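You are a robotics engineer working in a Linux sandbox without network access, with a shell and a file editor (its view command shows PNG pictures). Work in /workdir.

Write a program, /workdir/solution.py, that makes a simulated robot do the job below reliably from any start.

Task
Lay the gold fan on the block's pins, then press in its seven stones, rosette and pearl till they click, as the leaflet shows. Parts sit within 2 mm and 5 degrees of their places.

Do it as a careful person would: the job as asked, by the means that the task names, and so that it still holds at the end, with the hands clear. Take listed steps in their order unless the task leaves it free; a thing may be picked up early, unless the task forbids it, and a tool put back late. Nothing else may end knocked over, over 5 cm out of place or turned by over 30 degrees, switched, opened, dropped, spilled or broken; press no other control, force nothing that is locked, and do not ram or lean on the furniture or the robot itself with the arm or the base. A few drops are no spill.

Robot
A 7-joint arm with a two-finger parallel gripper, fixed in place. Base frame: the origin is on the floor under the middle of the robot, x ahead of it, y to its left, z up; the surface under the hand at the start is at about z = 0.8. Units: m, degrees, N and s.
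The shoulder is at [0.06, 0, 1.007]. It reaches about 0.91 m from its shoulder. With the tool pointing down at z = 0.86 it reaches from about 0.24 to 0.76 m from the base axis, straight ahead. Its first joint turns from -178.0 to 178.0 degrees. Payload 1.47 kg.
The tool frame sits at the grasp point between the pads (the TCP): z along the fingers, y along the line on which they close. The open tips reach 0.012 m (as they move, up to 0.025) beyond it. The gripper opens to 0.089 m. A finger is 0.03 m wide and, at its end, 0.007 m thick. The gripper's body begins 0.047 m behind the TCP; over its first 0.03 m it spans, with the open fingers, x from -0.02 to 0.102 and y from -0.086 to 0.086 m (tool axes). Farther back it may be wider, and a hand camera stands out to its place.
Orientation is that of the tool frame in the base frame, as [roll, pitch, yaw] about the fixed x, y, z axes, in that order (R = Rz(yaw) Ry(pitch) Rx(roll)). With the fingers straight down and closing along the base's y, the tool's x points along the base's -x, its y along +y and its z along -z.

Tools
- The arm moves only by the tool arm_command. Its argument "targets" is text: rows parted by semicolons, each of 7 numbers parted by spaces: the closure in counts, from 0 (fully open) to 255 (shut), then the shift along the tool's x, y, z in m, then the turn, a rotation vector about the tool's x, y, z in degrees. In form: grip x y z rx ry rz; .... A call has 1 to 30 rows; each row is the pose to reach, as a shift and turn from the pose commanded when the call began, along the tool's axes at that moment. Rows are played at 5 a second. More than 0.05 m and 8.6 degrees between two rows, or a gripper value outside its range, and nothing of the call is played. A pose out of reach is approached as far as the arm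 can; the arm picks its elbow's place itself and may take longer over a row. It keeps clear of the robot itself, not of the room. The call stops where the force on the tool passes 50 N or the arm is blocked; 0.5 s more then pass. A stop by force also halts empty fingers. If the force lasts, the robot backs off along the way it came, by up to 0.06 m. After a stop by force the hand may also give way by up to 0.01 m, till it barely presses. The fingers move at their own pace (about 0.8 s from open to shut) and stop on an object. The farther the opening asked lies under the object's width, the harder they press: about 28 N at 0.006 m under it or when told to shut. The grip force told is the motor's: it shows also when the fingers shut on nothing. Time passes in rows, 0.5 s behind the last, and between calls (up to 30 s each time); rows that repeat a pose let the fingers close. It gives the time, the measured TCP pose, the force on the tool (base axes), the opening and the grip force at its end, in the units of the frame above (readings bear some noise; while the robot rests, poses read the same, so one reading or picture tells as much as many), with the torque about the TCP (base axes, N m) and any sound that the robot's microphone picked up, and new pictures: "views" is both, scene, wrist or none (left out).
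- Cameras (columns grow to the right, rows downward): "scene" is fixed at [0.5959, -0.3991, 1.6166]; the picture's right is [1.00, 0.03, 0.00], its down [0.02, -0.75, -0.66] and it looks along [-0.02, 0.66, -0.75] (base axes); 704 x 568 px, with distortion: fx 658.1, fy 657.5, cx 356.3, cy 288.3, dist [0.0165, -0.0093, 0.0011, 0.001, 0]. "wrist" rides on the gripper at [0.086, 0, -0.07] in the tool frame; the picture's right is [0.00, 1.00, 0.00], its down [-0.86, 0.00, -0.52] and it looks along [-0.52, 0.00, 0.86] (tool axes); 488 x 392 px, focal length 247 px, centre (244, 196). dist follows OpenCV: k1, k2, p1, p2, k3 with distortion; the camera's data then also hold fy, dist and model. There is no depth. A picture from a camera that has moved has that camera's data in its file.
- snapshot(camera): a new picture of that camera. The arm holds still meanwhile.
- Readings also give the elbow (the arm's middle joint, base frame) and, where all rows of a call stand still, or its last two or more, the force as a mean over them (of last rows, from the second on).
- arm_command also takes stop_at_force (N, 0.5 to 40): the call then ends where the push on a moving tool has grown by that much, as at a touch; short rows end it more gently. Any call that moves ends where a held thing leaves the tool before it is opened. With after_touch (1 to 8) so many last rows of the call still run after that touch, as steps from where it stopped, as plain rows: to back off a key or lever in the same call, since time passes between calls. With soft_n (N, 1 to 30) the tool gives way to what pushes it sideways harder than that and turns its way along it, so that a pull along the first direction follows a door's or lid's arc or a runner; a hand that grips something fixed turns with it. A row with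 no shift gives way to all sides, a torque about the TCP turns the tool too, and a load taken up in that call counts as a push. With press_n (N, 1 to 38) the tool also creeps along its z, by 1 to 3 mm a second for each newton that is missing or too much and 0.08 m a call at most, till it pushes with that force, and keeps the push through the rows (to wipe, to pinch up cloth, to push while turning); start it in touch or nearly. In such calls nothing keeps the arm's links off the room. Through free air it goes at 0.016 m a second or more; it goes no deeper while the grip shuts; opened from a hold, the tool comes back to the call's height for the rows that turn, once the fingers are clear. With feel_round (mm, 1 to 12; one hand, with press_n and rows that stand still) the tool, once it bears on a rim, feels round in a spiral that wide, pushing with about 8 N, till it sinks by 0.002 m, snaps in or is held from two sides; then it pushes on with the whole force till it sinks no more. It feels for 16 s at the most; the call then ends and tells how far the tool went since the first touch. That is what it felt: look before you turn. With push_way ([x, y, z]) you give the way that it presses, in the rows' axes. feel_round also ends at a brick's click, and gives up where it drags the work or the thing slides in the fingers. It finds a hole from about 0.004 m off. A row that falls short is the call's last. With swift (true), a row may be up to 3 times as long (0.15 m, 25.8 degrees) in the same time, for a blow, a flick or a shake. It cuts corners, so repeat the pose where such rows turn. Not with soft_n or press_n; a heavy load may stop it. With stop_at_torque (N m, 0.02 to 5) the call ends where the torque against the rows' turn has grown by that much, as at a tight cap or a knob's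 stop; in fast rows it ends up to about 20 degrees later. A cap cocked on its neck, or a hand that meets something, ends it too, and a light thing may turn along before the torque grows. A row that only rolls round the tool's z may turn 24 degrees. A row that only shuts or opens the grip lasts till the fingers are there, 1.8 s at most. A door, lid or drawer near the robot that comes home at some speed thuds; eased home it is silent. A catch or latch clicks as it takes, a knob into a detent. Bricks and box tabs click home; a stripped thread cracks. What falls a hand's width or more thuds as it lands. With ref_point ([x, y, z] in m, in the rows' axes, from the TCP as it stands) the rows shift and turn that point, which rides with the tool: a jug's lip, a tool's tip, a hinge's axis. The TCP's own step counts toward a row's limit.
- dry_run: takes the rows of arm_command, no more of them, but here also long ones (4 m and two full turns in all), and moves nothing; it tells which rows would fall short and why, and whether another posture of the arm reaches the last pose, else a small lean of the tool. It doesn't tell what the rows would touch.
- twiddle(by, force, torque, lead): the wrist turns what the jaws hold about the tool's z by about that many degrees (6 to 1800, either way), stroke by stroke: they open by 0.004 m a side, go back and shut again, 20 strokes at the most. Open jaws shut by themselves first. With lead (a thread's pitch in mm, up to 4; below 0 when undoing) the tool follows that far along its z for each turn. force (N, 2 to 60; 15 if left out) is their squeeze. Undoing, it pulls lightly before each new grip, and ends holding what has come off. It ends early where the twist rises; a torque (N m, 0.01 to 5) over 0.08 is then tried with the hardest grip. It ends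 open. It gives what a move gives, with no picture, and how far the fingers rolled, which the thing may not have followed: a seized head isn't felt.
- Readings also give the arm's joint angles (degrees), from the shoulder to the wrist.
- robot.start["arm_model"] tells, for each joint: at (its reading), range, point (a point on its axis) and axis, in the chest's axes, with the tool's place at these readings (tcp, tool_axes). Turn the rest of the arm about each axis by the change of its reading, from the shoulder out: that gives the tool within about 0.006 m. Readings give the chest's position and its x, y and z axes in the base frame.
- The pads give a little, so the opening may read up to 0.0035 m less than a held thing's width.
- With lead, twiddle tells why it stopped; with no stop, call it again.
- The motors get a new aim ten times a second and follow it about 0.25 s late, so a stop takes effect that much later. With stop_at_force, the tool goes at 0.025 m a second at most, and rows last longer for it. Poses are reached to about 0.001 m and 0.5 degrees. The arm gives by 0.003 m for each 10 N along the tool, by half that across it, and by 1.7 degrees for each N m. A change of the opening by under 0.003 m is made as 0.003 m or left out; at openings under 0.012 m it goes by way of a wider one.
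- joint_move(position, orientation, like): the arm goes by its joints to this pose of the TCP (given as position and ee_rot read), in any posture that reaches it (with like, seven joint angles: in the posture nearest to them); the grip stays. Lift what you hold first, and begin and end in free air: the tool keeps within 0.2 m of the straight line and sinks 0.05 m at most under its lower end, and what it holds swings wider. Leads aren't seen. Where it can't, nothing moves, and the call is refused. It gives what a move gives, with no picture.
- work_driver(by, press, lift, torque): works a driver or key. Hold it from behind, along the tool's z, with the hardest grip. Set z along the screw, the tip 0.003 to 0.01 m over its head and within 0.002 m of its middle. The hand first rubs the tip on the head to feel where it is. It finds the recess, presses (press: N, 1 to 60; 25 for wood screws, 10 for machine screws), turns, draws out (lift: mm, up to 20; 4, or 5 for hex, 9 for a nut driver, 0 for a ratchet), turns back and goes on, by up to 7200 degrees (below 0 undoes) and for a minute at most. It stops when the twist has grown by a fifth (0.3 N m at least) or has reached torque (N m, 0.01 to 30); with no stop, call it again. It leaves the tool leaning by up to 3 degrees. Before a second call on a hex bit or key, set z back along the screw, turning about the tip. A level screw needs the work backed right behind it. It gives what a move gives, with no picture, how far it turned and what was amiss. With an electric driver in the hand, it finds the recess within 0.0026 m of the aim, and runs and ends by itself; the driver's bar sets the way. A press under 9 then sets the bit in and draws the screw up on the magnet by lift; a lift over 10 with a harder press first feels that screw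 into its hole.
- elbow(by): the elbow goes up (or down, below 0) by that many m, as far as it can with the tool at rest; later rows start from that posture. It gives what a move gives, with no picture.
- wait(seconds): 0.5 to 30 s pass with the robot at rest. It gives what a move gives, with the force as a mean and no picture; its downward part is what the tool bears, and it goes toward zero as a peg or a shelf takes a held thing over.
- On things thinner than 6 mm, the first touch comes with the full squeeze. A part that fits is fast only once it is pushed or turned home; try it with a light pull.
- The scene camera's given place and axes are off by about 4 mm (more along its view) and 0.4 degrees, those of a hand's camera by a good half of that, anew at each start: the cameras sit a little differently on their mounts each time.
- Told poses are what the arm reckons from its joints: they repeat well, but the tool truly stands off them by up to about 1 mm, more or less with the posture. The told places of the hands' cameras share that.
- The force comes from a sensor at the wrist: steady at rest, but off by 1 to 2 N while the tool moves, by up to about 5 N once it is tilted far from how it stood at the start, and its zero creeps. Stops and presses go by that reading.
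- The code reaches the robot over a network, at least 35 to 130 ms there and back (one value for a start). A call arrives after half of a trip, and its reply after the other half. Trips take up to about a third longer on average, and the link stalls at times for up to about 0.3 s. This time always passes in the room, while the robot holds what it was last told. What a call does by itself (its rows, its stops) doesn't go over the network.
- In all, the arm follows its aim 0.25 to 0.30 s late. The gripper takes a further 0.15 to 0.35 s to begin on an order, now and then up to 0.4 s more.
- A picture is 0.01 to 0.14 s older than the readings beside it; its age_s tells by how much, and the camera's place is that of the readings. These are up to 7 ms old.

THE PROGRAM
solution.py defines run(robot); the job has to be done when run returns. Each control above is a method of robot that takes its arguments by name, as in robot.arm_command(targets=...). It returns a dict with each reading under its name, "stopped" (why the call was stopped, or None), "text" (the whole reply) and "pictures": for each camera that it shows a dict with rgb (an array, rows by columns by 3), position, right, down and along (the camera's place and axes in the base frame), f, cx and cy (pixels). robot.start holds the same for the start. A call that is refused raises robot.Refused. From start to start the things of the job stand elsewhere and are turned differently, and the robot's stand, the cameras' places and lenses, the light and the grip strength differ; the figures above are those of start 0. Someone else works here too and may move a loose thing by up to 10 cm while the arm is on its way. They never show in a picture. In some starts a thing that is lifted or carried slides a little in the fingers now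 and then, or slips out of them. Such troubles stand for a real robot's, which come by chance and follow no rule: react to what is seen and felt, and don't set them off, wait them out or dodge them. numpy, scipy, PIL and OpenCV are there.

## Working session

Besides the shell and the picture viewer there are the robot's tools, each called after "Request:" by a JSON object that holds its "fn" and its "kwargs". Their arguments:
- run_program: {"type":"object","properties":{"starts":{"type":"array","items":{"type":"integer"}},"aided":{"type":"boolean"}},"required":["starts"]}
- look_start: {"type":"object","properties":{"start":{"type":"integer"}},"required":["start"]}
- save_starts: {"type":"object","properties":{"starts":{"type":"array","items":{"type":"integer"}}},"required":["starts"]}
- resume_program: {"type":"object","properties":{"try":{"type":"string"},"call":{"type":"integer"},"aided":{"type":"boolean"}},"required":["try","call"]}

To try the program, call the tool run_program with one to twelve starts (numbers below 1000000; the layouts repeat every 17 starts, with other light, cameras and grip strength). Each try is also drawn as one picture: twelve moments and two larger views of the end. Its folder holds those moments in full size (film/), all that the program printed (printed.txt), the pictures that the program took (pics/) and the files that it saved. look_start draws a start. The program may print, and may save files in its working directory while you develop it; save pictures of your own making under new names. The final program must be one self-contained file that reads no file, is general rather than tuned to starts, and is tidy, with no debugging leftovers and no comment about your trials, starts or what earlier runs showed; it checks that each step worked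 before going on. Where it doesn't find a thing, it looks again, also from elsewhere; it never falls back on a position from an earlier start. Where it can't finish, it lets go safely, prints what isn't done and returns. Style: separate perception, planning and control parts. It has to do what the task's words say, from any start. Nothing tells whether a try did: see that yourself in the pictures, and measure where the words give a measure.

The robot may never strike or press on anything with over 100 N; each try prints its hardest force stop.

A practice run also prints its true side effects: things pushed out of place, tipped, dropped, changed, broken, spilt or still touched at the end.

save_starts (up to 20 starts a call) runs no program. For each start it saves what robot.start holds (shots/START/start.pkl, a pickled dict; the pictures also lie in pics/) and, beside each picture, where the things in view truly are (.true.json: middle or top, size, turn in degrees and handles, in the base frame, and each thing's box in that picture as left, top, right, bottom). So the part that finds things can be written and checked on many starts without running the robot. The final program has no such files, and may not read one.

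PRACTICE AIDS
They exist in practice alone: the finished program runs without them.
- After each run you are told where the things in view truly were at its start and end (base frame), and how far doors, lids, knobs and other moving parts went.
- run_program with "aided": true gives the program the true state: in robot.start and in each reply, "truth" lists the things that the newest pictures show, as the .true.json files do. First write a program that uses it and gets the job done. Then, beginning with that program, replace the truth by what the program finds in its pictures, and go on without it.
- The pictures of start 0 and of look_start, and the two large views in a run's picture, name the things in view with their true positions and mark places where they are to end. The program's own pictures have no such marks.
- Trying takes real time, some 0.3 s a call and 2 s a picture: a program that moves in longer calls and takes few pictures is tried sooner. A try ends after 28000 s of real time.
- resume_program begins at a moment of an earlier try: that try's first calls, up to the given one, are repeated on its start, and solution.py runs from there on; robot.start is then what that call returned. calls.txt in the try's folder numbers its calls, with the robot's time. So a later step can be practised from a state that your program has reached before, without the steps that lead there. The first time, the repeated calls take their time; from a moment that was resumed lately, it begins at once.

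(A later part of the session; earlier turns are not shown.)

```bash
cd /workdir && cp -r src dev/src_v2 && wc -l src/*.py && cat src/1_shapes.py src/2_perception.py
```

```text
  220 src/1_shapes.py
  681 src/2_perception.py
  364 src/3_planning.py
   87 src/4_arm.py
  336 src/5_job.py
 1688 total
"""Assemble the fan centrepiece: fan on the pins, seven stones, rosette, pearl.

The file has four parts: shapes (what the things look like), perception (where
they are), planning (how to hold and carry them) and control (doing it).
Lengths are in metres and angles in degrees unless a name says otherwise.
"""
import functools
import itertools
from dataclasses import dataclass

import cv2
import numpy as np
from scipy.ndimage import map_coordinates
from scipy.optimize import least_squares
from scipy.spatial.transform import Rotation

# =============================================================================
# Shapes
# =============================================================================

MM = 1e-3
UP = np.array([0.0, 0.0, 1.0])


def turn(*rotation_vector):
    return Rotation.from_rotvec(rotation_vector, degrees=True).as_matrix()


def wrap(angle, period=360.0):
    return (angle + period / 2) % period - period / 2


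def heading(vector):
    return float(np.degrees(np.arctan2(vector[1], vector[0])))


def unit(vectors):
    return vectors / np.maximum(np.linalg.norm(vectors, axis=-1, keepdims=True), 1e-12)


class Pose:
    """A rigid placement; a @ b chains two, pose(points) maps points outwards."""

    def __init__(self, position=(0.0, 0.0, 0.0), axes=np.eye(3)):
        self.position = np.array(position, float)
        self.axes = np.array(axes, float)

    @classmethod
    def flat(cls, position, yaw=0.0):
        return cls(position, turn(0, 0, yaw))

    def __call__(self, points):
        return np.asarray(points) @ self.axes.T + self.position

    def __matmul__(self, other):
        return Pose(self(other.position), self.axes @ other.axes)

    def local(self, points):
        return (np.asarray(points) - self.position) @ self.axes

    def inverse(self):
        return Pose(self.local(np.zeros(3)), self.axes.T)

    def shifted(self, shift):
        return Pose(self.position + shift, self.axes)

    def varied(self, change):
        """Shifted along and turned about its own axes by the six numbers."""
        return self @ Pose(change[:3], turn(*change[3:]))

    @property
    def yaw(self):
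        return heading(self.axes[:, 0])

    @property
    def tilt(self):
        return float(np.degrees(np.arccos(np.clip(self.axes[2, 2], -1, 1))))

    @property
    def angle(self):
        return float(np.degrees(Rotation.from_matrix(self.axes).magnitude()))


def lathe(profile, centre=(0.0, 0.0), sides=36):
    """Corner points of a solid of revolution, from (radius, height) pairs in mm."""
    angle = np.arange(sides) * 2 * np.pi / sides
    return MM * np.array([[centre[0] + r * np.cos(a), centre[1] + r * np.sin(a), z]
                          for r, z in profile for a in angle])


def box(xs, ys, zs):
    """Corner points of a box, from its bounds in mm."""
    return MM * np.array(list(itertools.product(xs, ys, zs)), float)


def inset(points, corners):
    """How far points lie inside a box, seen from above; negative outside it."""
    low, high = corners.min(axis=0)[:2], corners.max(axis=0)[:2]
    beyond = np.maximum(low - points[..., :2], points[..., :2] - high)
    return -np.linalg.norm(np.maximum(beyond, 0), axis=-1) - np.minimum(beyond.max(axis=-1), 0)


@dataclass(frozen=True, eq=False)
class Kind:
    """A sort of part. Its origin is the middle of its foot."""
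    name: str
    hue: float          # of its coloured portion, in the log-chroma plane
    saturation: tuple   # the range that counts as that colour
    solids: tuple       # convex pieces of the coloured portion
    body: np.ndarray    # points that bound the whole part
    radius: float       # where the fingers hold it
    height: float
    grip_height: float  # of the point on its axis that the pads are to cover
    period: float = 0   # its shape repeats after this turn; 0 if it is round


def cabochon(name, hue, radius, height, saturation=(0.28, 9), fringe=0.2):
    """A domed stone, from sizes in mm; its colour ends by the fringe short of its edge."""
    arc, side = np.linspace(0, np.pi / 2, 8), radius - fringe
    dome = zip(side * np.cos(arc), height - 0.86 * radius * (1 - np.sin(arc)))
    solid = lathe([(side - 0.9, 0), (side, 0.9), *dome])
    body = lathe([(radius, 0), (radius, height)], sides=12)
    return Kind(name, hue, saturation, (solid,), body, radius * MM, height * MM, 7.8 * MM)


# The fan's sockets, from end to end: centre and radius in mm in the fan's frame.
SOCKETS = [((52 * np.sin(np.radians(24 * index)), 52 * np.cos(np.radians(24 * index))), 9.5 - abs(index))
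           for index in range(-3, 4)]
PLATE_TOP, RIM_TOP = 4 * MM, 6.3 * MM
EYELETS = [lathe([(6.7, 0), (6.7, 3.55)], (x, -8.05)) for x in (-58, 58)]


def beyond_plate(points):
    """How far points in the fan's frame lie beside its plate."""
    return np.maximum(np.linalg.norm(points[..., :2], axis=-1) - 65 * MM, -15 * MM - points[..., 1])


def beyond_sockets(points):
    """How far points in the fan's frame lie beside the nearest socket's hollow."""
    return np.min([np.linalg.norm(points[..., :2] - np.multiply(centre, MM), axis=-1) - radius * MM
                   for centre, radius in SOCKETS], axis=0)


def fan_solids():
    rim = np.linspace(-0.0697, np.pi + 0.0697, 48)
    plate = MM * np.array([[59.9 * np.cos(a), 59.9 * np.sin(a), z] for z in (0, 3.7) for a in rim])
    solids = [plate, *EYELETS, lathe([(13, 0), (13, 3.7)]), lathe([(8, 3.7), (8, 13), (7, 14)])]
    solids += [lathe([(radius + 3.42, 0), (radius + 3.42, 3.7), (radius + 1.8, 6.3)], centre)
               for centre, radius in SOCKETS]
    return tuple(solids)


def fan_underside():
    disc = lathe([(radius, 0) for radius in range(8, 65, 8)], sides=48)
    return disc[beyond_plate(disc) < 0]


GOLD_HUE = -77
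RED = cabochon("red stone", 6, 9.5, 16)
PURPLE = cabochon("purple stone", 53, 8.5, 15.3)
BLUE = cabochon("blue stone", 113, 7.5, 14.7)
GREEN = cabochon("green stone", -149, 6.5, 14)
PEARL = cabochon("pearl", 10, 7, 13.4, saturation=(0.065, 0.3), fringe=0)
ROSETTE = Kind("rosette", GOLD_HUE, (0.2, 9), (lathe([(8.75, 10.5), (8.75, 12.3)]),),
               lathe([(16, 0), (8, 0), (16, 9), (8.75, 12)], sides=16), 16 * MM, 12 * MM, 5 * MM, period=30)
FAN = Kind("fan", GOLD_HUE, (0.25, 9), fan_solids(), fan_underside(), 8 * MM, 14 * MM, 8.3 * MM, period=360)
SMALL_KINDS = (RED, PURPLE, BLUE, GREEN, PEARL, ROSETTE)

# The block's origin is on its top, where the middle of the fan's post comes.
BLOCK_HEIGHT = 20 * MM
BLOCK = box((-80, 80), (-29.8, 78.3), (-20, -0.7))
PINS = MM * np.array([[-58.0, -8, 0], [58, -8, 0]])
PIN_RADIUS, PIN_HEIGHT = 3 * MM, 10 * MM
SNAP_TRAVEL = 1.2 * MM   # a part rests this far over its place until it is pressed home
MAT_HEIGHT = 3 * MM
MAT = box((-130, 130), (-60, 60), (-3, 0))
# The leaflet's origin is the middle of its foot; it leans back along its y.
LEAFLET = MM * np.array([[x, y, z] for x in (-210, 210) for y, z in ((-4, 0), (155, 265), (190, 0))])
TABLE_Z = 0.8
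# Round the block, which is screwed to the bench: where the hand has room, where parts
# are sought, and where they may be put down well away from the edges.
HAND_AREA = box((-320, 620), (-380, 190), (0, 0))
BENCH_AREA = box((-340, 620), (-220, 220), (0, 0))
SPARE_AREA = box((-220, 380), (-165, 100), (0, 0))

# The leaflet's steps after the first: each part, and its foot's place in the fan's frame.
ROSETTE_SEAT, PEARL_SEAT = 7.8 * MM, 16.9 * MM
SETTINGS = [((RED, PURPLE, BLUE, GREEN)[abs(index)], MM * np.array([*SOCKETS[3 + index][0], 3.0]))
            for index in (0, 1, -1, 2, -2, 3, -3)]
SETTINGS += [(ROSETTE, UP * ROSETTE_SEAT), (PEARL, UP * PEARL_SEAT)]

# The hand, in the tool's frame.
CAMERA_MOUNT = Pose((85.75 * MM, 0, -71.2 * MM), turn(0, -31.17, 0) @ turn(0, 0, 90))
FULL_OPENING = 89 * MM


def tip_reach(opening):
    """How far the fingertips lie beyond the TCP; the fingers swing on links."""
    link = 55 * MM
    return 25.3 * MM - link + np.sqrt(link ** 2 - (opening / 2 - 8 * MM) ** 2)


def finger_boxes(opening):
    """Pad and holder of each finger."""
    inner, tip = opening / 2 / MM, tip_reach(opening) / MM
    return [box((-15, 15), (side * inner, side * (inner + thick)), (tip - 45, tip - back))
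            for side in (-1, 1) for thick, back in ((7, 0), (17, 13))]


def link_boxes(opening):
    """The links between the fingers and the gripper's body."""
    inner, tip = opening / 2 / MM, tip_reach(opening) / MM
    return [box((-20, 20), (side * inner, side * (inner + wide)), (tip - 75, tip - back))
            for side in (-1, 1) for wide, back in ((22, 30), (44, 48))]


BODY_BOXES = [box((-38, 38), (-56, 56), (-150, -47)),    # gripper
              box((20, 110), (-22, 22), (-110, -47)),    # camera
              box((-68, -38), (-26, 26), (-145, -77)),   # connector box
              box((-55, 55), (-55, 55), (-300, -150))]   # wrist


# =============================================================================
# Perception
# =============================================================================

def hue_axis(hue):
    return np.array([np.cos(np.radians(hue)), np.sin(np.radians(hue))])


def patches(mask, smallest):
    """The outer contours of a mask's patches, in pixel coordinates."""
    contours, tree = cv2.findContours(mask, cv2.RETR_CCOMP, cv2.CHAIN_APPROX_NONE)
    return [contour[:, 0].astype(np.float32) + 0.5 for index, contour in enumerate(contours)
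            if tree[0, index, 3] < 0 and cv2.contourArea(contour) >= smallest]


class View:
    """One picture, white-balanced, with the camera that took it."""

    def __init__(self, picture, opening=None, mount_error=Pose()):
        left, _, right = np.linalg.svd(np.c_[picture["right"], picture["down"], picture["along"]])
        self.told = Pose(picture["position"], left @ right)
        self.camera = self.told @ mount_error
        self.tool = self.told @ CAMERA_MOUNT.inverse()
        self.opening = opening
        self.focal = np.array([picture["f"], picture.get("fy", picture["f"])])
        self.centre = np.array([picture["cx"], picture["cy"]])
        self.radial = np.asarray(picture.get("dist", (0, 0)))[:2]

        rgb = cv2.GaussianBlur(np.asarray(picture["rgb"], np.float32), (0, 0), 0.5)
        self.shape = rgb.shape[:2]
        smooth = cv2.GaussianBlur(rgb, (0, 0), 0.7)
        ratios = np.log(smooth[..., ::2] + 8) - np.log(smooth[..., 1:2] + 8)
        cast = self._colour_cast(ratios[(smooth[..., 1] > 50) & (smooth[..., 1] < 220)][::7])
        ratios -= cast
        self.hue = np.degrees(np.arctan2(ratios[..., 1], ratios[..., 0]))
        self.saturation = np.linalg.norm(ratios, axis=2)
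        self.chroma = (rgb[..., ::2] + 8) * np.exp(-cast) - (rgb[..., 1:2] + 8)
        self.light = rgb.mean(axis=2)

    @staticmethod
    def _colour_cast(ratios):
        """The commonest near-grey colour is taken to be grey."""
        cast = np.zeros(2, np.float32)
        for reach in (0.2, 0.12, 0.07):
            near = ratios[np.linalg.norm(ratios - cast, axis=1) < reach]
            if len(near):
                cast = np.median(near, axis=0)
        return cast

    def _distortion(self, plane):
        square = np.minimum((plane ** 2).sum(axis=-1, keepdims=True), 1.0)
        return 1 + self.radial[0] * square + self.radial[1] * square ** 2

    def project(self, points, camera=None):
        inside = (camera or self.camera).local(points)
        plane = inside[..., :2] / np.maximum(inside[..., 2:], 5 * MM)
        return plane * self._distortion(plane) * self.focal + self.centre

    def on_level(self, pixels, z):
        """Where the pixels' rays meet the height z."""
        plane = (np.asarray(pixels) - self.centre) / self.focal
        plane = plane / self._distortion(plane)
        rays = np.concatenate([plane, np.ones_like(plane[..., :1])], -1) @ self.camera.axes.T
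        length = (z - self.camera.position[2]) / np.minimum(rays[..., 2:], -1e-3)
        return self.camera.position + rays * length

    def silhouette(self, solids, scale=1, grow=0):
        """The mask that convex solids (in the base frame) cover."""
        mask = np.zeros(np.multiply(self.shape, scale), np.uint8)
        for solid in solids:
            corners = np.clip(self.project(solid) * scale - 0.5, -2e4, 2e4)
            cv2.fillConvexPoly(mask, cv2.convexHull(np.round(corners * 16).astype(np.int32)), 1, shift=4)
        return cv2.dilate(mask, np.ones((2 * grow + 1,) * 2, np.uint8)) if grow else mask

    def hidden(self, solids=(), grow=2):
        """The mask of what the fingers and the given solids cover."""
        hand = [] if self.opening is None else finger_boxes(self.opening) + link_boxes(self.opening)
        return self.silhouette([self.tool(piece) for piece in hand] + list(solids), grow=grow)

    def coloured(self, hue, saturation, spread=22):
        return ((np.abs(wrap(self.hue - hue)) < spread) & (self.saturation > saturation[0])
                & (self.saturation < saturation[1])).astype(np.uint8)

    def tone(self, look):
        """An image in which things that look "dark", "bright" or "gold" stand high; gold may glare white."""
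        if look == "gold":
            return self.chroma @ hue_axis(GOLD_HUE) + 1.2 * np.maximum(self.light - 190, 0)
        return self.light if look == "bright" else -self.light

    def gold(self):
        """The mask of gold, with the glare that it surrounds."""
        mask = self.coloured(GOLD_HUE - 8, FAN.saturation, 30)
        hulls = np.zeros_like(mask)
        for patch in patches(cv2.dilate(mask, np.ones((5, 5), np.uint8)), 300):
            cv2.fillConvexPoly(hulls, cv2.convexHull(patch.astype(np.int32)), 1)
        return mask | (hulls & (self.light > 215))

    def tint(self, hue):
        """How strongly thin marks differ from their surroundings by this hue."""
        levels = np.clip(self.chroma + 128.5, 0, 255).astype(np.uint8)
        tint = self.chroma + 128 - np.dstack([cv2.medianBlur(levels[..., c].copy(), 35) for c in (0, 1)])
        off = wrap(np.degrees(np.arctan2(tint[..., 1], tint[..., 0])) - hue)
        return np.linalg.norm(tint, axis=2) * (np.abs(off) < 28)

    def sample(self, image, pixels, order=1, outside=0.0):
        return map_coordinates(image, [pixels[..., 1] - 0.5, pixels[..., 0] - 0.5],
                               order=order, cval=outside)

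    def from_above(self, image, frame, half_size, step, outside=0.0):
        """The image as it lies on the frame's x-y plane (columns along x, rows along y)."""
        xs, ys = (np.arange(-round(h / step), round(h / step) + 1) * step for h in half_size)
        grid = np.stack([*np.meshgrid(xs, ys), np.zeros((len(ys), len(xs)))], -1)
        return self.sample(image.astype(np.float32), self.project(frame(grid)), outside=outside)


# --- Fitting a known shape to its edges --------------------------------------
< truncated lines 346-597 >
... 0), yaw))
    return best


def find_leaflet(views, block):
    """The leaflet stands beside the block; its white foot is a straight edge on the table."""
    half, past = LEAFLET[:, 0].max(), 0.04
    foot = [((-half, 0), (half, 0), 1), ((-half - past, 0), (-half, 0), -1), ((half, 0), (half + past, 0), -1)]
    frame = block @ Pose(BLOCK.mean(axis=0) * (1, 1, 0) - UP * BLOCK_HEIGHT)
    score, pose = match_outline(views, frame, (0.7, 0.13), foot, np.arange(-20, 20.1, 0.5))
    return pose if score > 0.3 else None


def find_mat(views, block):
    corners = [(-0.13, -0.06), (0.13, -0.06), (0.13, 0.06), (-0.13, 0.06)]
    sides = [(corners[k - 1], corners[k], 1) for k in range(4)]
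    frame = block.shifted(UP * (MAT_HEIGHT - BLOCK_HEIGHT))
    score, pose = match_outline(views, frame, (0.6, 0.3), sides, np.arange(-30, 30.1, 1.5))
    if score < 0.4:
        return None
    return fit_shape(views, [MAT], pose, "bright", (5, 5, 0, 0, 0, 2), (4, 2.5, 2), lowest=-0.1 * MM).pose


def halves(patch):
    """A patch cut across its longer way; two stones of one colour may touch."""
    offsets = patch - hull_centre(patch)
    side = offsets @ np.linalg.svd(offsets, full_matrices=False)[2][0] > 0
    return patch[side], patch[~side]


def coloured_patches(view, kind, hidden):
    """The patches that have a kind's colour.

    The rosette's thin ring and the pale pearl change much with the light, so each has several masks.
    """
    def cleaned(mask, *operations):
        mask = mask & (1 - hidden)
        for operation in operations:
            mask = cv2.morphologyEx(mask, operation, np.ones((3, 3), np.uint8))
        return patches(mask, 14)

    if kind is ROSETTE:
        tint = view.tint(kind.hue)
        return (cleaned(tint > 9, cv2.MORPH_CLOSE) + cleaned(tint > 24, cv2.MORPH_CLOSE)
                + cleaned(tint > 7.5, cv2.MORPH_DILATE, cv2.MORPH_CLOSE))
    if kind is PEARL:
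        pink, usual = view.coloured(kind.hue, kind.saturation, 28), np.median(view.light[hidden == 0])
        masks = [pink & (view.light > 0.8 * usual), pink & (view.light > 0.45 * usual), pink | (view.light > 215)]
        return [patch for mask in masks for patch in cleaned(mask, cv2.MORPH_OPEN, cv2.MORPH_CLOSE)
                if view.sample(pink, patch, order=0).mean() > 0.25]
    return cleaned(view.coloured(kind.hue, kind.saturation), cv2.MORPH_CLOSE)


def stands_out(view, kind, pose):
    """Whether a coloured patch has the surroundings that such a part would have."""
    def circle(image, radius, height):
        return view.sample(image, view.project(pose(lathe([(radius, height)], sides=24))))

    if kind is ROSETTE:   # a gold ring on a white body
        gold = view.chroma @ hue_axis(GOLD_HUE)
        ring = np.percentile(np.max([circle(gold, radius, 11.5) for radius in (7, 8, 9)], axis=0), 40)
        beside = max(np.percentile(circle(gold, 14, 9), 75), circle(gold, 2.5, 11.5).min())
        return ring > beside + 3 and np.median(circle(view.saturation, 14, 9)) < 0.25
    return (pose.position[2] > TABLE_Z + BLOCK_HEIGHT / 2
            or np.percentile(circle(view.saturation, 2.3 * kind.radius / MM, kind.height / MM / 2), 40) < 0.25)


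def spot_small(view, kind, surface_of, behind=()):
    """(score, pose) of each patch that looks like a part of this kind standing on something.

    surface_of(view, pixel, height) gives the level of what stands under a pixel.
    """
    def match(patch):
        pixel, solid = hull_centre(patch), kind.solids[0]
        pose = centred_on(view, solid, pixel, Pose(UP * surface_of(view, pixel, solid[:, 2].mean())))
        return overlap(patch + 0.5 * unit(patch - pixel), view.project(pose(solid))), pose

    matches, found = [], []
    for patch in coloured_patches(view, kind, view.hidden(behind, grow=2 * (kind is ROSETTE))):
        whole = match(patch)
        split = 0.3 < whole[0] < 0.6 and len(patch) > 60 and kind not in (ROSETTE, PEARL)
        pair = [match(half) for half in halves(patch)] if split else []
        matches += pair if pair and min(score for score, _ in pair) > 0.65 else [whole]
    for score, pose in sorted(matches, key=lambda pair: -pair[0]):
        apart = all(np.linalg.norm(pose.position - other.position) > kind.radius for _, other in found)
        if score > 0.5 and apart and stands_out(view, kind, pose):
            found.append((score, pose))
    return found


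def petal_yaw(view, rosette):
    """The rosette's turn, such that its x axis passes between two petals."""
    angle = np.radians(np.arange(0, 360, 1.5))
    hidden, light = view.hidden(), np.log(view.light + 8)
    radius = (15.6 - 0.9 * np.cos(12 * angle)) * MM
    rim = np.c_[radius * np.cos(angle), radius * np.sin(angle), np.full(len(angle), 6 * MM)]

    def edge_strength(yaw):
        pixels = view.project(Pose.flat(rosette.position, yaw)(rim))
        across = 0.7 * unit(np.roll(pixels, 1, 0) - np.roll(pixels, -1, 0))[:, ::-1] * (1, -1)
        step = view.sample(light, pixels + across) - view.sample(light, pixels - across)
        return (np.tanh(np.abs(step) / 0.15) * (view.sample(hidden, pixels, order=0, outside=1) == 0)).sum()

    yaws = np.arange(0, 30, 2.5)
    wave = sum(edge_strength(yaw) * np.exp(12j * np.radians(yaw)) for yaw in yaws)
    return float(np.degrees(np.angle(wave)) / 12)


# --- What is known about the workplace -----------------------------------------

@dataclass(eq=False)
class Part:
    kind: Kind
    pose: Pose
    trust: float = 1.0      # grows with each sighting, falls when it is missed
    distance: float = 1.0   # of the camera that gave its pose

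    @property
    def grip_point(self):
        return self.pose(UP * self.kind.grip_height)

    @property
    def bottom(self):
        return self.pose.position[2] if self.pose.tilt <= 3 else self.body()[:, 2].min()

    def solids(self):
        return [self.pose(solid) for solid in self.kind.solids]

    def body(self):
        return self.pose(self.kind.body)


def resting(part, level, tilt=0.0, direction=0.0):
    """The part's pose if it rests on that level with its top tipped in that direction."""
    axes = turn(0, 0, direction) @ turn(0, tilt, 0)
    tipped = Part(part.kind, Pose(part.grip_point - axes @ UP * part.kind.grip_height, axes))
    return tipped.pose.shifted(UP * (level - tipped.bottom))


def measure_stone(views, part, level):
    """A stone may stand upright, on its head or lie on its side."""
    def fit_as(tilt, direction=0.0):
        height = 1 if len(views) > 1 else 0
        freedom = (height, 3, 3, 10, 0, 0) if tilt == 90 else (3, 3, height, 0, 0, 0)
        fit = fit_part(views, part.kind, resting(part, level, tilt, direction), freedom)
        afloat = Part(part.kind, fit.pose).bottom - level
        return fit.support - min((afloat / (6 * MM)) ** 2, 0.25) - (0.08 if tilt else 0), fit

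    options = [fit_as(0)]
    if options[0][0] < 0.75:
        options += [fit_as(90, direction) for direction in range(0, 360, 30)]
        options += [fit_as(180)] if len(views) > 1 else []
    return max(options, key=lambda option: option[0])[1]


def measure_rosette(views, part, level):
    """The rosette may lie flat or lean on something."""
    fit = fit_part(views, ROSETTE, resting(part, level), (3, 3, 1 if len(views) > 1 else 0, 0, 0, 0))
    if fit.support < 0.55:
        leaning = max((fit_part(views, ROSETTE, resting(part, level, 22, direction), (3, 3, 4, 10, 10, 0))
                       for direction in range(0, 360, 45)), key=lambda other: other.support)
        if leaning.support > fit.support + 0.12 and leaning.pose.tilt > 12:
            return leaning
    fit.pose = Pose.flat(fit.pose.position, petal_yaw(views[-1], fit.pose))
    return fit


def measure_fan(views, part, level):
    """The fan may lie flat or lean on something."""
    fit = fit_fan(views, part.pose, (4, 4, 1, 1, 1, 3))
    if fit.support < 0.85:
        leaning = max((fit_fan(views, part.pose.varied((0, 0, 0, *tip, 0)), (8, 8, 10, 10, 10, 5))
                       for tip in itertools.product((-12, 0, 12), repeat=2)), key=lambda other: other.support)
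        if leaning.support > fit.support + 0.1:
            return leaning
    return fit


def measure(views, part, level):
    """Fit a loose part to close views, the first of them from above; level is that of the surface under it."""
    fit = {FAN: measure_fan, ROSETTE: measure_rosette}.get(part.kind, measure_stone)(views, part, level)
    afloat = Part(part.kind, fit.pose).bottom - level
    if afloat < 3.5 * MM and not 3 < fit.pose.tilt < 60:
        fit.pose = fit.pose.shifted(-UP * afloat)
    return fit


def measure_held(view, held, turned):
    """Fit a held part; the pads fix it across the fingers only. turned says that it may have turned in them."""
    guess = view.tool @ held.pose
    if held.kind is FAN:
        return fit_fan([view], guess, (3, 3, 2, 3, 3, 3))
    fit = fit_part([view], held.kind, Pose.flat(guess.position, view.tool.yaw), (1.0, 0.3, 0.6, 0, 0, 0))
    twist = wrap(petal_yaw(view, fit.pose) - guess.yaw, 30) if turned and held.kind is ROSETTE else 0
    fit.pose = Pose(fit.pose.position, turn(0, 0, twist) @ guess.axes)
    return fit


def turned_round(block):
    return block @ Pose.flat(2 * BLOCK.mean(axis=0) * (1, 1, 0), 180)


def facing_robot(block):
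    return block if block.axes[:, 1] @ block.position > 0 else turned_round(block)


class Bench:
    """The things on the bench, as last seen."""

    def __init__(self, block):
        self.block = block
        self.frame = facing_robot(block)   # x along the bench, y away from the robot
        self.leaflet = self.mat = None
        self.loose, self.seated = [], []

    @property
    def fan(self):
        return next((part for part in self.seated + self.loose if part.kind is FAN), None)

    def level(self, points):
        """The height of the surface under points."""
        z = TABLE_Z
        for pose, solid in ((self.mat, MAT), (self.block, BLOCK)):
            if pose:
                z = np.where(inset(pose.local(points), solid) > 0, pose.position[2], z)
        if self.seated:
            flat = self.fan.pose.local(points)
            capped = any(part.kind is ROSETTE for part in self.seated)
            hub_radius, hub_top = (ROSETTE.radius, PEARL_SEAT) if capped else (FAN.radius, ROSETTE_SEAT)
            z = z + np.select([np.linalg.norm(flat[..., :2], axis=-1) < hub_radius,
                               np.abs(beyond_sockets(flat) - 1.8 * MM) < 1.2 * MM, beyond_plate(flat) < 0],
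                              [hub_top + SNAP_TRAVEL, RIM_TOP, PLATE_TOP])
        return z

    def surface_of(self, view, pixel, height):
        """The level of what stands under a pixel, which shows a point this high over it."""
        on_block = np.array([PEARL_SEAT + SNAP_TRAVEL, ROSETTE_SEAT + SNAP_TRAVEL, PLATE_TOP, 0])
        for z in (*(self.block.position[2] + on_block), TABLE_Z + MAT_HEIGHT):
            if self.level(view.on_level(pixel, z + height)) >= z - MM:
                return z
        return TABLE_Z

    def stands_level(self, part):
        """Whether the part stands upright rather than propped on an edge."""
        foot = part.pose.position
        core, sole = (self.level(foot + lathe([(radius, 0)], sides=12)) for radius in (2, part.kind.radius / MM - 1.5))
        return part.pose.tilt < 8 and abs(foot[2] - core.min()) < 2 * MM and sole.max() < core.min() + MM

    def covers(self, kind=None):
        """Solids in front of which no part of this kind is looked for."""
        solids = [solid for part in self.seated if part.kind is kind for solid in part.solids()]
        if kind is ROSETTE and self.fan:
            solids += map(self.fan.pose, EYELETS if self.seated else FAN.solids)
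        return solids + ([self.leaflet(LEAFLET)] if self.leaflet else [])

    def lacks(self, kind):
        """Whether a part of this kind is unaccounted for."""
        wanted = [FAN, *(other for other, _ in SETTINGS)].count(kind)
        return sum(part.kind is kind for part in self.seated + self.loose) < wanted

    def note_fan(self, view):
        """Bring the loose fan up to date with a view; gives it if it shows."""
        score, pose = spot_fan(view, TABLE_Z, self.covers())
        if pose and inset(self.block.local(pose.position), BLOCK) > -0.05:
            score, pose = max((score, pose), spot_fan(view, self.block.position[2], self.covers()),
                              key=lambda pair: pair[0])
        if score < 0.7 or inset(self.frame.local(pose.position), BENCH_AREA) < 0:
            return None
        if not self.fan:
            self.loose.append(Part(FAN, pose))
        self.fan.pose = pose
        return self.fan

    def note(self, view):
        """Bring the small loose parts up to date with a view; gives those that show."""
        sighted = []
        for kind in SMALL_KINDS:
            for score, pose in spot_small(view, kind, self.surface_of, self.covers(kind)):
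                distance = np.linalg.norm(pose.position - view.camera.position)
                if inset(self.frame.local(pose.position), BENCH_AREA) < 0 or distance > 0.55:
                    continue
                part = self.nearest(kind, pose.position, 12 * MM)
                if not part and pose.position[2] >= self.block.position[2] - MM and not self.lacks(kind):
                    continue
                if not part:
                    part = Part(kind, pose, trust=0.0)
                    self.loose.append(part)
                part.trust = min(part.trust + score ** 3, 2.0)
                if distance < part.distance + 0.02 or np.linalg.norm(pose.position - part.pose.position) > 6 * MM:
                    part.pose, part.distance = pose, distance
                sighted.append(part)
        hidden = view.hidden([self.block(BLOCK), *self.covers()], grow=8)
        for part in self.loose:
            middle = part.pose(UP * part.kind.height / 2)
            if (part.kind in SMALL_KINDS and part not in sighted and np.linalg.norm(middle - view.camera.position) < 0.35
                    and not view.sample(hidden, view.project(middle[None]), order=0, outside=1)[0]):
                part.trust /= 3
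        self.loose = [part for part in self.loose if part.trust > 0.1]
        return sighted

    def forget(self, part):
        self.loose = [other for other in self.loose if other is not part]

    def nearest(self, kind, point, within):
        near = [part for part in self.loose
                if part.kind is kind and np.linalg.norm((part.pose.position - point)[:2]) < within]
        return min(near, key=lambda part: np.linalg.norm(part.pose.position - point), default=None)

    def likeliest(self, kind, point):
        """The surest part of a kind; of several sure ones, that nearest to the point."""
        return max((part for part in self.loose if part.kind is kind), default=None,
                   key=lambda part: (min(part.trust, 0.8), -np.linalg.norm(part.pose.position - point)))
```

```bash
cd /workdir && cat src/3_planning.py src/4_arm.py
```

```text
# =============================================================================
# Planning
# =============================================================================

SHOULDER = np.array([0.06, 0.0, 1.007])
WIDEST_SWIVEL = 130   # of the camera from straight outwards; past it the elbow swings round
EASY_REACH, LONGEST_REACH = 0.628, 0.645   # from the shoulder to the middle of the wrist


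def fingers_down(camera_heading, lean=0.0):
    """Tool axes; lean points the fingers that far towards the camera's side."""
    return turn(0, 0, camera_heading) @ np.diag([1.0, -1, -1]) @ turn(0, lean, 0)


def bearing(point):
    return heading(np.subtract(point, SHOULDER))


def swivel(tool):
    return wrap(tool.yaw - bearing(tool.position))


def stretch(tool):
    """The distance from the shoulder to the middle of the wrist."""
    flange = tool((0, 0, -0.247))
    outwards = (flange - SHOULDER) * (1, 1, 0)
    wrist = flange - 0.076 * unit(outwards - tool.axes[:, 2] * (outwards @ tool.axes[:, 2]))
    return np.linalg.norm(wrist - SHOULDER)


def within_reach(tool, longest=EASY_REACH):
    """A hand that leans has to point outwards, so that the wrist stays on the robot's side."""
    lean = 180 - tool.tilt
    return abs(swivel(tool)) <= WIDEST_SWIVEL - 1.5 * lean and 0.2 < stretch(tool) < longest


def filled(corners, spacing):
    """A grid of points that fills a box."""
    axes = [np.linspace(low, high, int(np.ceil((high - low) / step / MM)) + 1)
            for low, high, step in zip(corners.min(axis=0), corners.max(axis=0), spacing)]
    return np.stack(np.meshgrid(*axes), -1).reshape(-1, 3)


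@functools.lru_cache(maxsize=64)
def hand_points(opening):
    """Points of the hand in the tool's frame, and the margin that each is to keep."""
    section = [(0, 24), (0, 12), (0, 0), (3.5, 0), *np.linspace((7, 0), (17, 13), 7), (19, 25)]
    fingers = np.array([(x * MM, side * (opening / 2 + out * MM), tip_reach(opening) - back * MM)
                        for x in range(-15, 16, 3) for side in (-1, 1) for out, back in section])
    groups = ([(fingers, 1 * MM)]
              + [(filled(piece, (10, 10, 20)), 4 * MM) for piece in link_boxes(opening)]
              + [(filled(piece, (20, 20, 40)), 10 * MM) for piece in BODY_BOXES])
    return (np.vstack([points for points, _ in groups]),
            np.concatenate([np.full(len(points), margin) for points, margin in groups]))


class Obstacles:
    """The bench's things as upright prisms, each a top height and a sideways distance."""

    def __init__(self, bench, without=None):
        self.bench, self.prisms = bench, []
        self._add_box(bench.block, BLOCK, 0)
        for pin in PINS:
            self._add_post(bench.block(pin), PIN_RADIUS, PIN_HEIGHT)
        if bench.mat:
            self._add_box(bench.mat, MAT, 0)
        if bench.fan:
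            self._add_fan_plate(bench.fan.pose)
        for part in bench.loose + bench.seated:
            if part is not without and part.trust > 0.25:
                self._add_part(part)
        self.prisms.append((np.inf, lambda points: inset(bench.frame.local(points), HAND_AREA)))
        if bench.leaflet:
            self.prisms.append((TABLE_Z + LEAFLET[:, 2].max(), self._from_leaflet))

    def _add_box(self, pose, corners, top):
        self.prisms.append((pose.position[2] + top, lambda points: -inset(pose.local(points), corners)))

    def _add_post(self, foot, radius, height):
        self.prisms.append((foot[2] + height,
                            lambda points: np.linalg.norm(points[:, :2] - foot[:2], axis=1) - radius))

    def _add_part(self, part):
        if part.kind is FAN or part.pose.tilt < 8:
            self._add_post(part.pose.position, part.kind.radius, part.kind.height)
        else:
            body = part.body() - part.grip_point
            self._add_post(part.grip_point, np.linalg.norm(body[:, :2], axis=1).max(), body[:, 2].max())

    def _add_fan_plate(self, pose):
        def from_plate(points):
            local = pose.local(points)
            return np.maximum(beyond_plate(local), 10 * (local[:, 2] - PLATE_TOP - 0.5 * MM))

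        self.prisms.append((pose(FAN.body)[:, 2].max() + PLATE_TOP, from_plate))
        self.prisms.append((pose.position[2] + RIM_TOP - 1.5 * MM,   # the fingertips may touch the sockets' rims
                            lambda points: beyond_sockets(pose.local(points)) - 3 * MM))

    def _from_leaflet(self, points):
        x, y, z = self.bench.leaflet.local(points).T
        half, _, top = LEAFLET.max(axis=0)
        slope = LEAFLET[1, 1] / top
        return np.maximum(np.abs(x) - half, (slope * z - y) / np.hypot(1, slope))

    def gap(self, points, margins):
        """The least sideways room that is left beyond the points' margins."""
        lowest = points[:, 2] - margins
        if lowest.min() < TABLE_Z:
            return -1.0
        room = 1.0
        for top, distance in self.prisms:
            under = lowest < top
            if under.any():
                room = min(room, (distance(points[under]) - margins[under]).min())
        return room

    def hand_gap(self, tool, opening, extra=0.0):
        points, margins = hand_points(round(opening, 3))
        return self.gap(tool(points), margins + extra)


@dataclass
class Grasp:
    tool: Pose
    opening: float   # on the way in
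    direct: bool     # it can take the part straight to its place


AMPLE_ROOM = 6 * MM
RELEASE_SPARE = 6 * MM
GRIP_DEPTH = 3 * MM     # of the fingertips beyond the grip point
CARRY_HEIGHT = 21 * MM  # just clears the loose parts


def holding_pose(part, camera_heading, offset, depth, lean):
    """The tool's pose that has the part's grip point offset along the pads' width."""
    axes = fingers_down(camera_heading, lean)
    return Pose(part.grip_point - axes @ (offset, 0, tip_reach(2 * part.kind.radius) - depth), axes)


def gripped(part, tool):
    """The part in the tool's frame, once the pads have centred it and squared it up."""
    pose = tool.inverse() @ part.pose
    grip_point, axis = pose(UP * part.kind.grip_height) * (1, 0, 1), pose.axes[:, 2]
    squared = unit(axis * ((1, 0, 1) if abs(axis[1]) < 0.7 else (0, 1, 0)))
    axes = Rotation.align_vectors([squared], [axis])[0].as_matrix() @ pose.axes
    return Part(part.kind, Pose(grip_point - axes @ UP * part.kind.grip_height, axes))


@functools.lru_cache(maxsize=8)
def leaning_hand(opening):
    """The leans at which a part may be set down, the way up at each, and how low the hand reaches."""
    leans = np.arange(-32, 61)
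    ups = np.array([fingers_down(0, lean)[2] for lean in leans])
    points, margins = hand_points(opening)
    return leans, ups, (points @ ups.T - margins[:, None]).min(axis=0) - 0.3 * MM


def plan_stance(held):
    """How to set a held part down as near upright as the hand allows.

    Gives its tilt then, and the surface under it as a pose in the tool's frame.
    """
    leans, ups, hand_floor = leaning_hand(2 * held.kind.radius + RELEASE_SPARE)
    part_floor = (held.body() @ ups.T).min(axis=0)
    fall = np.maximum(part_floor - hand_floor, 0)
    tilts = np.degrees(np.arccos(np.clip(ups @ held.pose.axes[:, 2], -1, 1)))
    best = np.argmin(tilts + 5 * fall / MM + 0.02 * np.abs(leans))
    ground = held.grip_point + ups[best] * (part_floor[best] - fall[best] - held.grip_point @ ups[best])
    return tilts[best], Pose(ground, fingers_down(0, leans[best]).T)


def grasp_options(part, depths, leans):
    """(cost, tool pose, grip) of the ways to hold a part, the cheapest first; equal grips suit a place alike."""
    kind, tipped = part.kind, 15 < part.pose.tilt < 165
    if kind is FAN:   # pads that face the plate keep it from drooping
        turns = [(part.pose.yaw + angle, abs(wrap(angle, 180)) / 20 * MM) for angle in range(0, 360, 10)]
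    elif tipped:
        turns = [(heading(part.pose.axes[:, 2]) + angle, 0) for angle in range(0, 360, 180 if kind is ROSETTE else 90)]
    else:   # the rosette wants each pad on two petals
        turns = [(part.pose.yaw + angle, 0) for angle in range(0, 360, int(kind.period) or 6)]
    options = []
    for offset, depth, lean in itertools.product(MM * np.array([0, 5, -5, 8, -8, 10.5, -10.5]), depths, leans):
        grip_cost = offset ** 2 / (40 * MM) + max(GRIP_DEPTH - depth, 0) ** 2 / (1.5 * MM) + abs(lean) / 4 * MM
        for camera_heading, cost in turns:
            tool = holding_pose(part, camera_heading, offset, depth, lean)
            if part.pose.tilt > 15:
                cost += plan_stance(Part(kind, tool.inverse() @ part.pose))[0] / 2 * MM
            options.append((cost + grip_cost, tool, (camera_heading if kind is FAN else 0, offset, depth, lean)))
    return sorted(options, key=lambda option: option[0])


def posture_cost(tool):
    return abs(swivel(tool)) / 150 * MM + max(stretch(tool) - EASY_REACH, 0) / 3


def plan_seat(obstacles, kind, place, in_hand, leeway=0.0):
    """(merit, tool pose) of the roomiest way to bring a held part to a place, or (-1, None).

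    leeway is kept spare for a part that comes to sit differently in the fingers.
    """
    best = (-1.0, None)
    tools = [place @ Pose.flat((0, 0, 0), angle) @ in_hand.inverse()
             for angle in range(0, 360, int(kind.period) or 6)]
    for cost, tool in sorted(((posture_cost(tool), tool) for tool in tools), key=lambda pair: pair[0]):
        if AMPLE_ROOM - cost > best[0] and within_reach(tool.shifted(UP * 0.02), LONGEST_REACH - leeway):
            room = min(obstacles.hand_gap(tool, 2 * kind.radius + spare) for spare in (0, RELEASE_SPARE))
            merit = min(room, AMPLE_ROOM) - cost
            if room > leeway / 4 - 0.7 * MM and merit > best[0]:
                best = (merit, tool)
    return best


def best_grasp(obstacles, part, place, depths, leans, near):
    """The roomiest grasp of a part that also lets it be brought to the place, if there is one."""
    width = 2 * part.kind.radius
    best, best_merit, at_place = None, -0.5, {}
    for cost, tool, grip in grasp_options(part, depths, leans):
        if AMPLE_ROOM - cost <= best_merit:
            break
        cost += posture_cost(tool) + (1 * MM if near and abs(wrap(tool.yaw - near.yaw)) > 4 else 0)
        if AMPLE_ROOM - cost <= best_merit or not (within_reach(tool) and within_reach(tool.shifted(UP * 0.05))):
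            continue
        if obstacles.hand_gap(tool, width) < 0:
            continue
        gaps = [(obstacles.hand_gap(tool, width + spare), spare) for spare in (12 * MM, 8 * MM, 5 * MM)]
        room, spare = max((min(gap + MM, spare / 2) if gap > 0 else -1, spare) for gap, spare in gaps)
        if place and room - cost > best_merit:
            if grip not in at_place:
                at_place[grip] = plan_seat(obstacles, part.kind, place, tool.inverse() @ part.pose, 3 * MM)[0]
            room = min(room, at_place[grip] + 2 * MM)
        if room - cost > best_merit:
            best, best_merit = Grasp(tool, width + spare, bool(place)), room - cost
    return best


def plan_grasp(bench, part, place, near=None):
    """A grasp that suits the place or, failing that, one to move the part to a better spot.

    near is a tool pose to prefer.
    """
    obstacles, grasp = Obstacles(bench, without=part), None
    if bench.stands_level(part):
        upright = Pose(place.position + UP * 0.05, fingers_down(bearing(place.position)))
        leans = (0,) if stretch(upright) < LONGEST_REACH else (0, 4, 8, 12)
        grasp = best_grasp(obstacles, part, place, (GRIP_DEPTH,), leans, near)
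    leans = (0, 8, 14, 20, 26, 33) + ((-6, -12, -20) if part.pose.tilt > 15 else ())
    return grasp or best_grasp(obstacles, part, None, MM * np.array([3, 4.5, 2, 0.8]), leans, near)


def plan_put_down(bench, held, tool):
    """The tool's pose that sets the held part on the nearest level, open spot, or None."""
    obstacles, stance = Obstacles(bench), plan_stance(held)[1]
    spots = bench.frame(filled(SPARE_AREA, (10, 10, 1)))
    spots = spots[np.argsort(np.linalg.norm((spots - tool(held.grip_point))[:, :2], axis=1))]
    spots[:, 2] = bench.level(spots)
    sole = stance.local(held.body()) * (1, 1, 0)
    for room, yaw in itertools.product((1.3, 1.1), (tool.yaw, bearing(tool.position))):
        around = lathe([(radius, 0) for radius in np.linspace(0, 25 * room ** 2, 5)], sides=16)
        for spot in spots[spots[:, 2] < bench.block.position[2]]:
            place = Pose.flat(spot, yaw)
            points, farther = place(np.vstack([sole * room, around]) + UP * MM), spot + unit(spot - SHOULDER) * 0.01
            if (within_reach(Pose(farther + UP * 0.1, fingers_down(bearing(spot))))
                    and inset(bench.frame.local(points), SPARE_AREA).min() > -0.02 * (held.kind is FAN)
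                    and (held.kind is FAN or np.ptp(bench.level(place(sole * 1.5 * room))) == 0)
                    and obstacles.gap(points + UP * MAT_HEIGHT, np.zeros(len(points))) > 2 * MM):
                goal = plan_seat(obstacles, held.kind, place, stance)[1]
                if goal:
                    return goal
    return None


def between(start, goal, longest=0.04, widest=7.5):
    """Tool poses in even steps up to the goal; the camera never swings past the robot's side."""
    first, last = (bearing(tool.position) + swivel(tool) for tool in (start, goal))
    rest = turn(0, 0, -first) @ start.axes
    tip = Rotation.from_matrix(rest.T @ turn(0, 0, -last) @ goal.axes).as_rotvec(degrees=True)
    shift = goal.position - start.position
    count = int(np.ceil(max(np.linalg.norm(shift) / longest,
                            (abs(last - first) + np.linalg.norm(tip)) / widest, 1)))
    return [Pose(start.position + share * shift,
                 turn(0, 0, first + share * (last - first)) @ rest @ turn(*(share * tip)))
            for share in np.arange(1, count + 1) / count]


def plan_route(obstacles, start, goal, opening, load=None):
    """Waypoints of a clear way, which climbs over what stands in it; a repeated one is a pause.

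    A load (points in the tool's frame) is carried low and slowly, so that it stays put if it slips out.
    """
    def clear(tool):
        return (obstacles.hand_gap(tool, opening, extra=4 * MM) > 0
                and (load is None or obstacles.gap(tool(load), np.full(len(load), 5 * MM)) > 0))

    def lift_needed(tool):
        least = 0 if load is None else max(TABLE_Z + CARRY_HEIGHT - tool(load)[:, 2].min(), 0)
        lifts = least + MM * np.array([0, 3, 6, 9, 13, 18, 24, 32, 45, 60, 80, 110, 150, 210])
        return next((lift for lift in lifts if clear(tool.shifted(UP * lift))), 1.0)

    def in_lane(tool):
        spot = obstacles.bench.frame.local(tool.position)
        return Pose(obstacles.bench.frame((spot[0], -0.1, spot[2])), tool.axes)

    low, high = sorted((start.position[2], goal.position[2]))
    step = (12 if load is None else 4) * MM
    ends = [Pose((*tool.position[:2], max(tool.position[2], min(high, low + 0.04)) if load is None else low), tool.axes)
            for tool in (start, goal)]
    for corners in (ends, [ends[0], *map(in_lane, ends), ends[1]]):
        line = corners[:1] + [tool for a, b in zip(corners, corners[1:]) for tool in between(a, b, step, 2.5)]
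        index = np.arange(len(line))
        ramp = 0.7 * step * np.maximum(np.abs(index[:, None] - index) - 3, 0)
        lifts = (np.array([lift_needed(tool) for tool in line]) - ramp).max(axis=1)
        line = [tool.shifted(UP * lift) for tool, lift in zip(line, lifts)]
        if max(map(stretch, line)) < max(LONGEST_REACH, stretch(start)) + 2 * MM:
            return [line[0], *line[:-1:3], line[-1], line[-1], goal]
    return None


def viewpoint(point, height, camera_heading, ahead=0.0, lean=0.0):
    """The tool's pose that has the camera this high, and the point this far ahead of it."""
    axes = fingers_down(camera_heading, lean)
    camera = point + UP * height + turn(0, 0, camera_heading) @ (ahead, 0, 0)
    return Pose(camera - axes @ CAMERA_MOUNT.position, axes)


def plan_look(bench, point, heights, camera_heading, ahead, opening):
    """A clear pose for looking at a point, with the camera as near to that heading as can be."""
    obstacles = Obstacles(bench)
    for lean, height, off in itertools.product((0, 15), heights, (0, 30, -30, 60, -60, 90, -90, 135, -135, 180)):
        tool = viewpoint(point, height, camera_heading + off, ahead, lean)
        if within_reach(tool) and obstacles.hand_gap(tool, opening, extra=8 * MM) > 0:
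            return tool
    return None


def along_bench(frame, spot, height, side=1):
    """A look along the bench from over a spot of the bench's frame."""
    point = np.append(frame((*spot, 0))[:2], TABLE_Z)
    outwards = bearing(point)
    return viewpoint(point, height, outwards + np.clip(wrap(frame.yaw + 90 + 90 * side - outwards), -105, 105))


def survey_poses(frame):
    return [along_bench(frame, (x, -0.06), 0.3) for x in (-0.2, 0.0, 0.22)]


def search_poses(bench, around):
    """Looks for a missing part: round the point where it last was, then all over from both sides."""
    poses = [] if around is None else [
        plan_look(bench, around, (0.24, 0.3), bearing(around) + side, 0.05, FULL_OPENING / 2) for side in (90, -90)]
    poses += survey_poses(bench.frame)
    poses += [along_bench(bench.frame, spot, 0.22, side=-1)
              for spot in ((0.46, -0.1), (0.3, -0.1), (0.14, -0.1), (0.0, 0.05), (-0.05, -0.1))]
    obstacles = Obstacles(bench)
    return [tool for tool in poses
            if tool and within_reach(tool) and obstacles.hand_gap(tool, FULL_OPENING, extra=8 * MM) > 0]


def sweep_poses(start):
    """High looks all round the robot's front, the nearest first."""
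    for outwards in sorted(range(-120, 121, 30), key=lambda angle: abs(angle - bearing(start))):
        yield Pose(SHOULDER + turn(0, 0, outwards) @ (0.4, 0, 0.14), fingers_down(outwards + 90))


# =============================================================================
# Control
# =============================================================================

class Trouble(Exception):
    """A step did not work out."""


class Arm:
    """The robot's controls in terms of poses in the base frame."""

    def __init__(self, robot):
        self.robot, self.reading = robot, robot.start
        self.closure = 0
        self.mount_error = Pose()
        self.snaps = 0

    @property
    def pose(self):
        axes = Rotation.from_euler("xyz", self.reading["ee_rot"], degrees=True).as_matrix()
        return Pose(self.reading["position"], axes)

    @property
    def opening(self):
        return self.reading["grip_width"]

    def call(self, control, **arguments):
        try:
            return getattr(self.robot, control)(**arguments)
        except self.robot.Refused as refusal:
            raise Trouble(f"the robot refused: {refusal}") from refusal

    def play(self, poses, start=None, **options):
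        """One call with a row for each pose; gives why it stopped, or None."""
        start, rows = (start or self.pose).inverse(), []
        for pose in poses:
            step = start @ pose
            numbers = (*step.position, *Rotation.from_matrix(step.axes).as_rotvec(degrees=True))
            rows.append(" ".join([str(self.closure), *(f"{number:.5f}" for number in numbers)]))
        self.reading = self.call("arm_command", targets="; ".join(rows), **options)
        self.snaps += any(sound in str(self.reading.get("heard")) for sound in ("snap", "click"))
        return self.reading["stopped"]

    def follow(self, waypoints, longest=0.045):
        """Go through the waypoints in free air."""
        rows = [row for a, b in zip([self.pose, *waypoints], waypoints) for row in between(a, b, longest)]
        rows.append(rows[-1])
        for chunk in np.array_split(np.array(rows), -(-len(rows) // 23)):
            self.move(chunk)

    def move(self, poses, start=None):
        if self.play(poses, start):
            raise Trouble("the arm " + self.reading["stopped"].split(";")[0])

    def nudge(self, goal, start=None):
        """Go exactly to a pose close by; the arm ignores tiny steps, so it takes a detour."""
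        detour = goal.shifted(MM * np.array([3, 3, 3]))
        self.move([*between(start or self.pose, detour, 0.02), detour, goal, goal, goal], start)

    def feel(self, shift, force):
        """Move by the shift until something is touched; tells whether it was."""
        return bool(self.play(between(self.pose, self.pose.shifted(shift), 3 * MM), stop_at_force=force))

    def press(self, force):
        """Push straight down until the force is reached, then ease off.

        The arm bends outwards under load, so its aim goes inwards as well.
        """
        way = -UP - 0.28 * unit((self.pose.position - SHOULDER) * (1, 1, 0))
        self.play([self.pose.shifted(way * step * 1.6 * MM) for step in range(1, 31)], stop_at_force=force)

    def set_opening(self, opening):
        self.closure = int(np.clip(round(255 * (1 - opening / FULL_OPENING)), 0, 255))
        self.play([self.pose] * 2)

    def straighten_to(self, tool):
        """Go to a pose by the joints, with the elbow up in the arm's plane."""
        self.reading = self.call(
            "joint_move", position=tool.position.tolist(),
            orientation=Rotation.from_matrix(tool.axes).as_euler("xyz", degrees=True).tolist(),
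            like=[bearing(tool.position), 20, 0, 100, 0, 70, -swivel(tool)])

    def look(self):
        picture = self.call("snapshot", camera="wrist")["pictures"]["wrist"]
        return View(picture, self.opening, self.mount_error)
```

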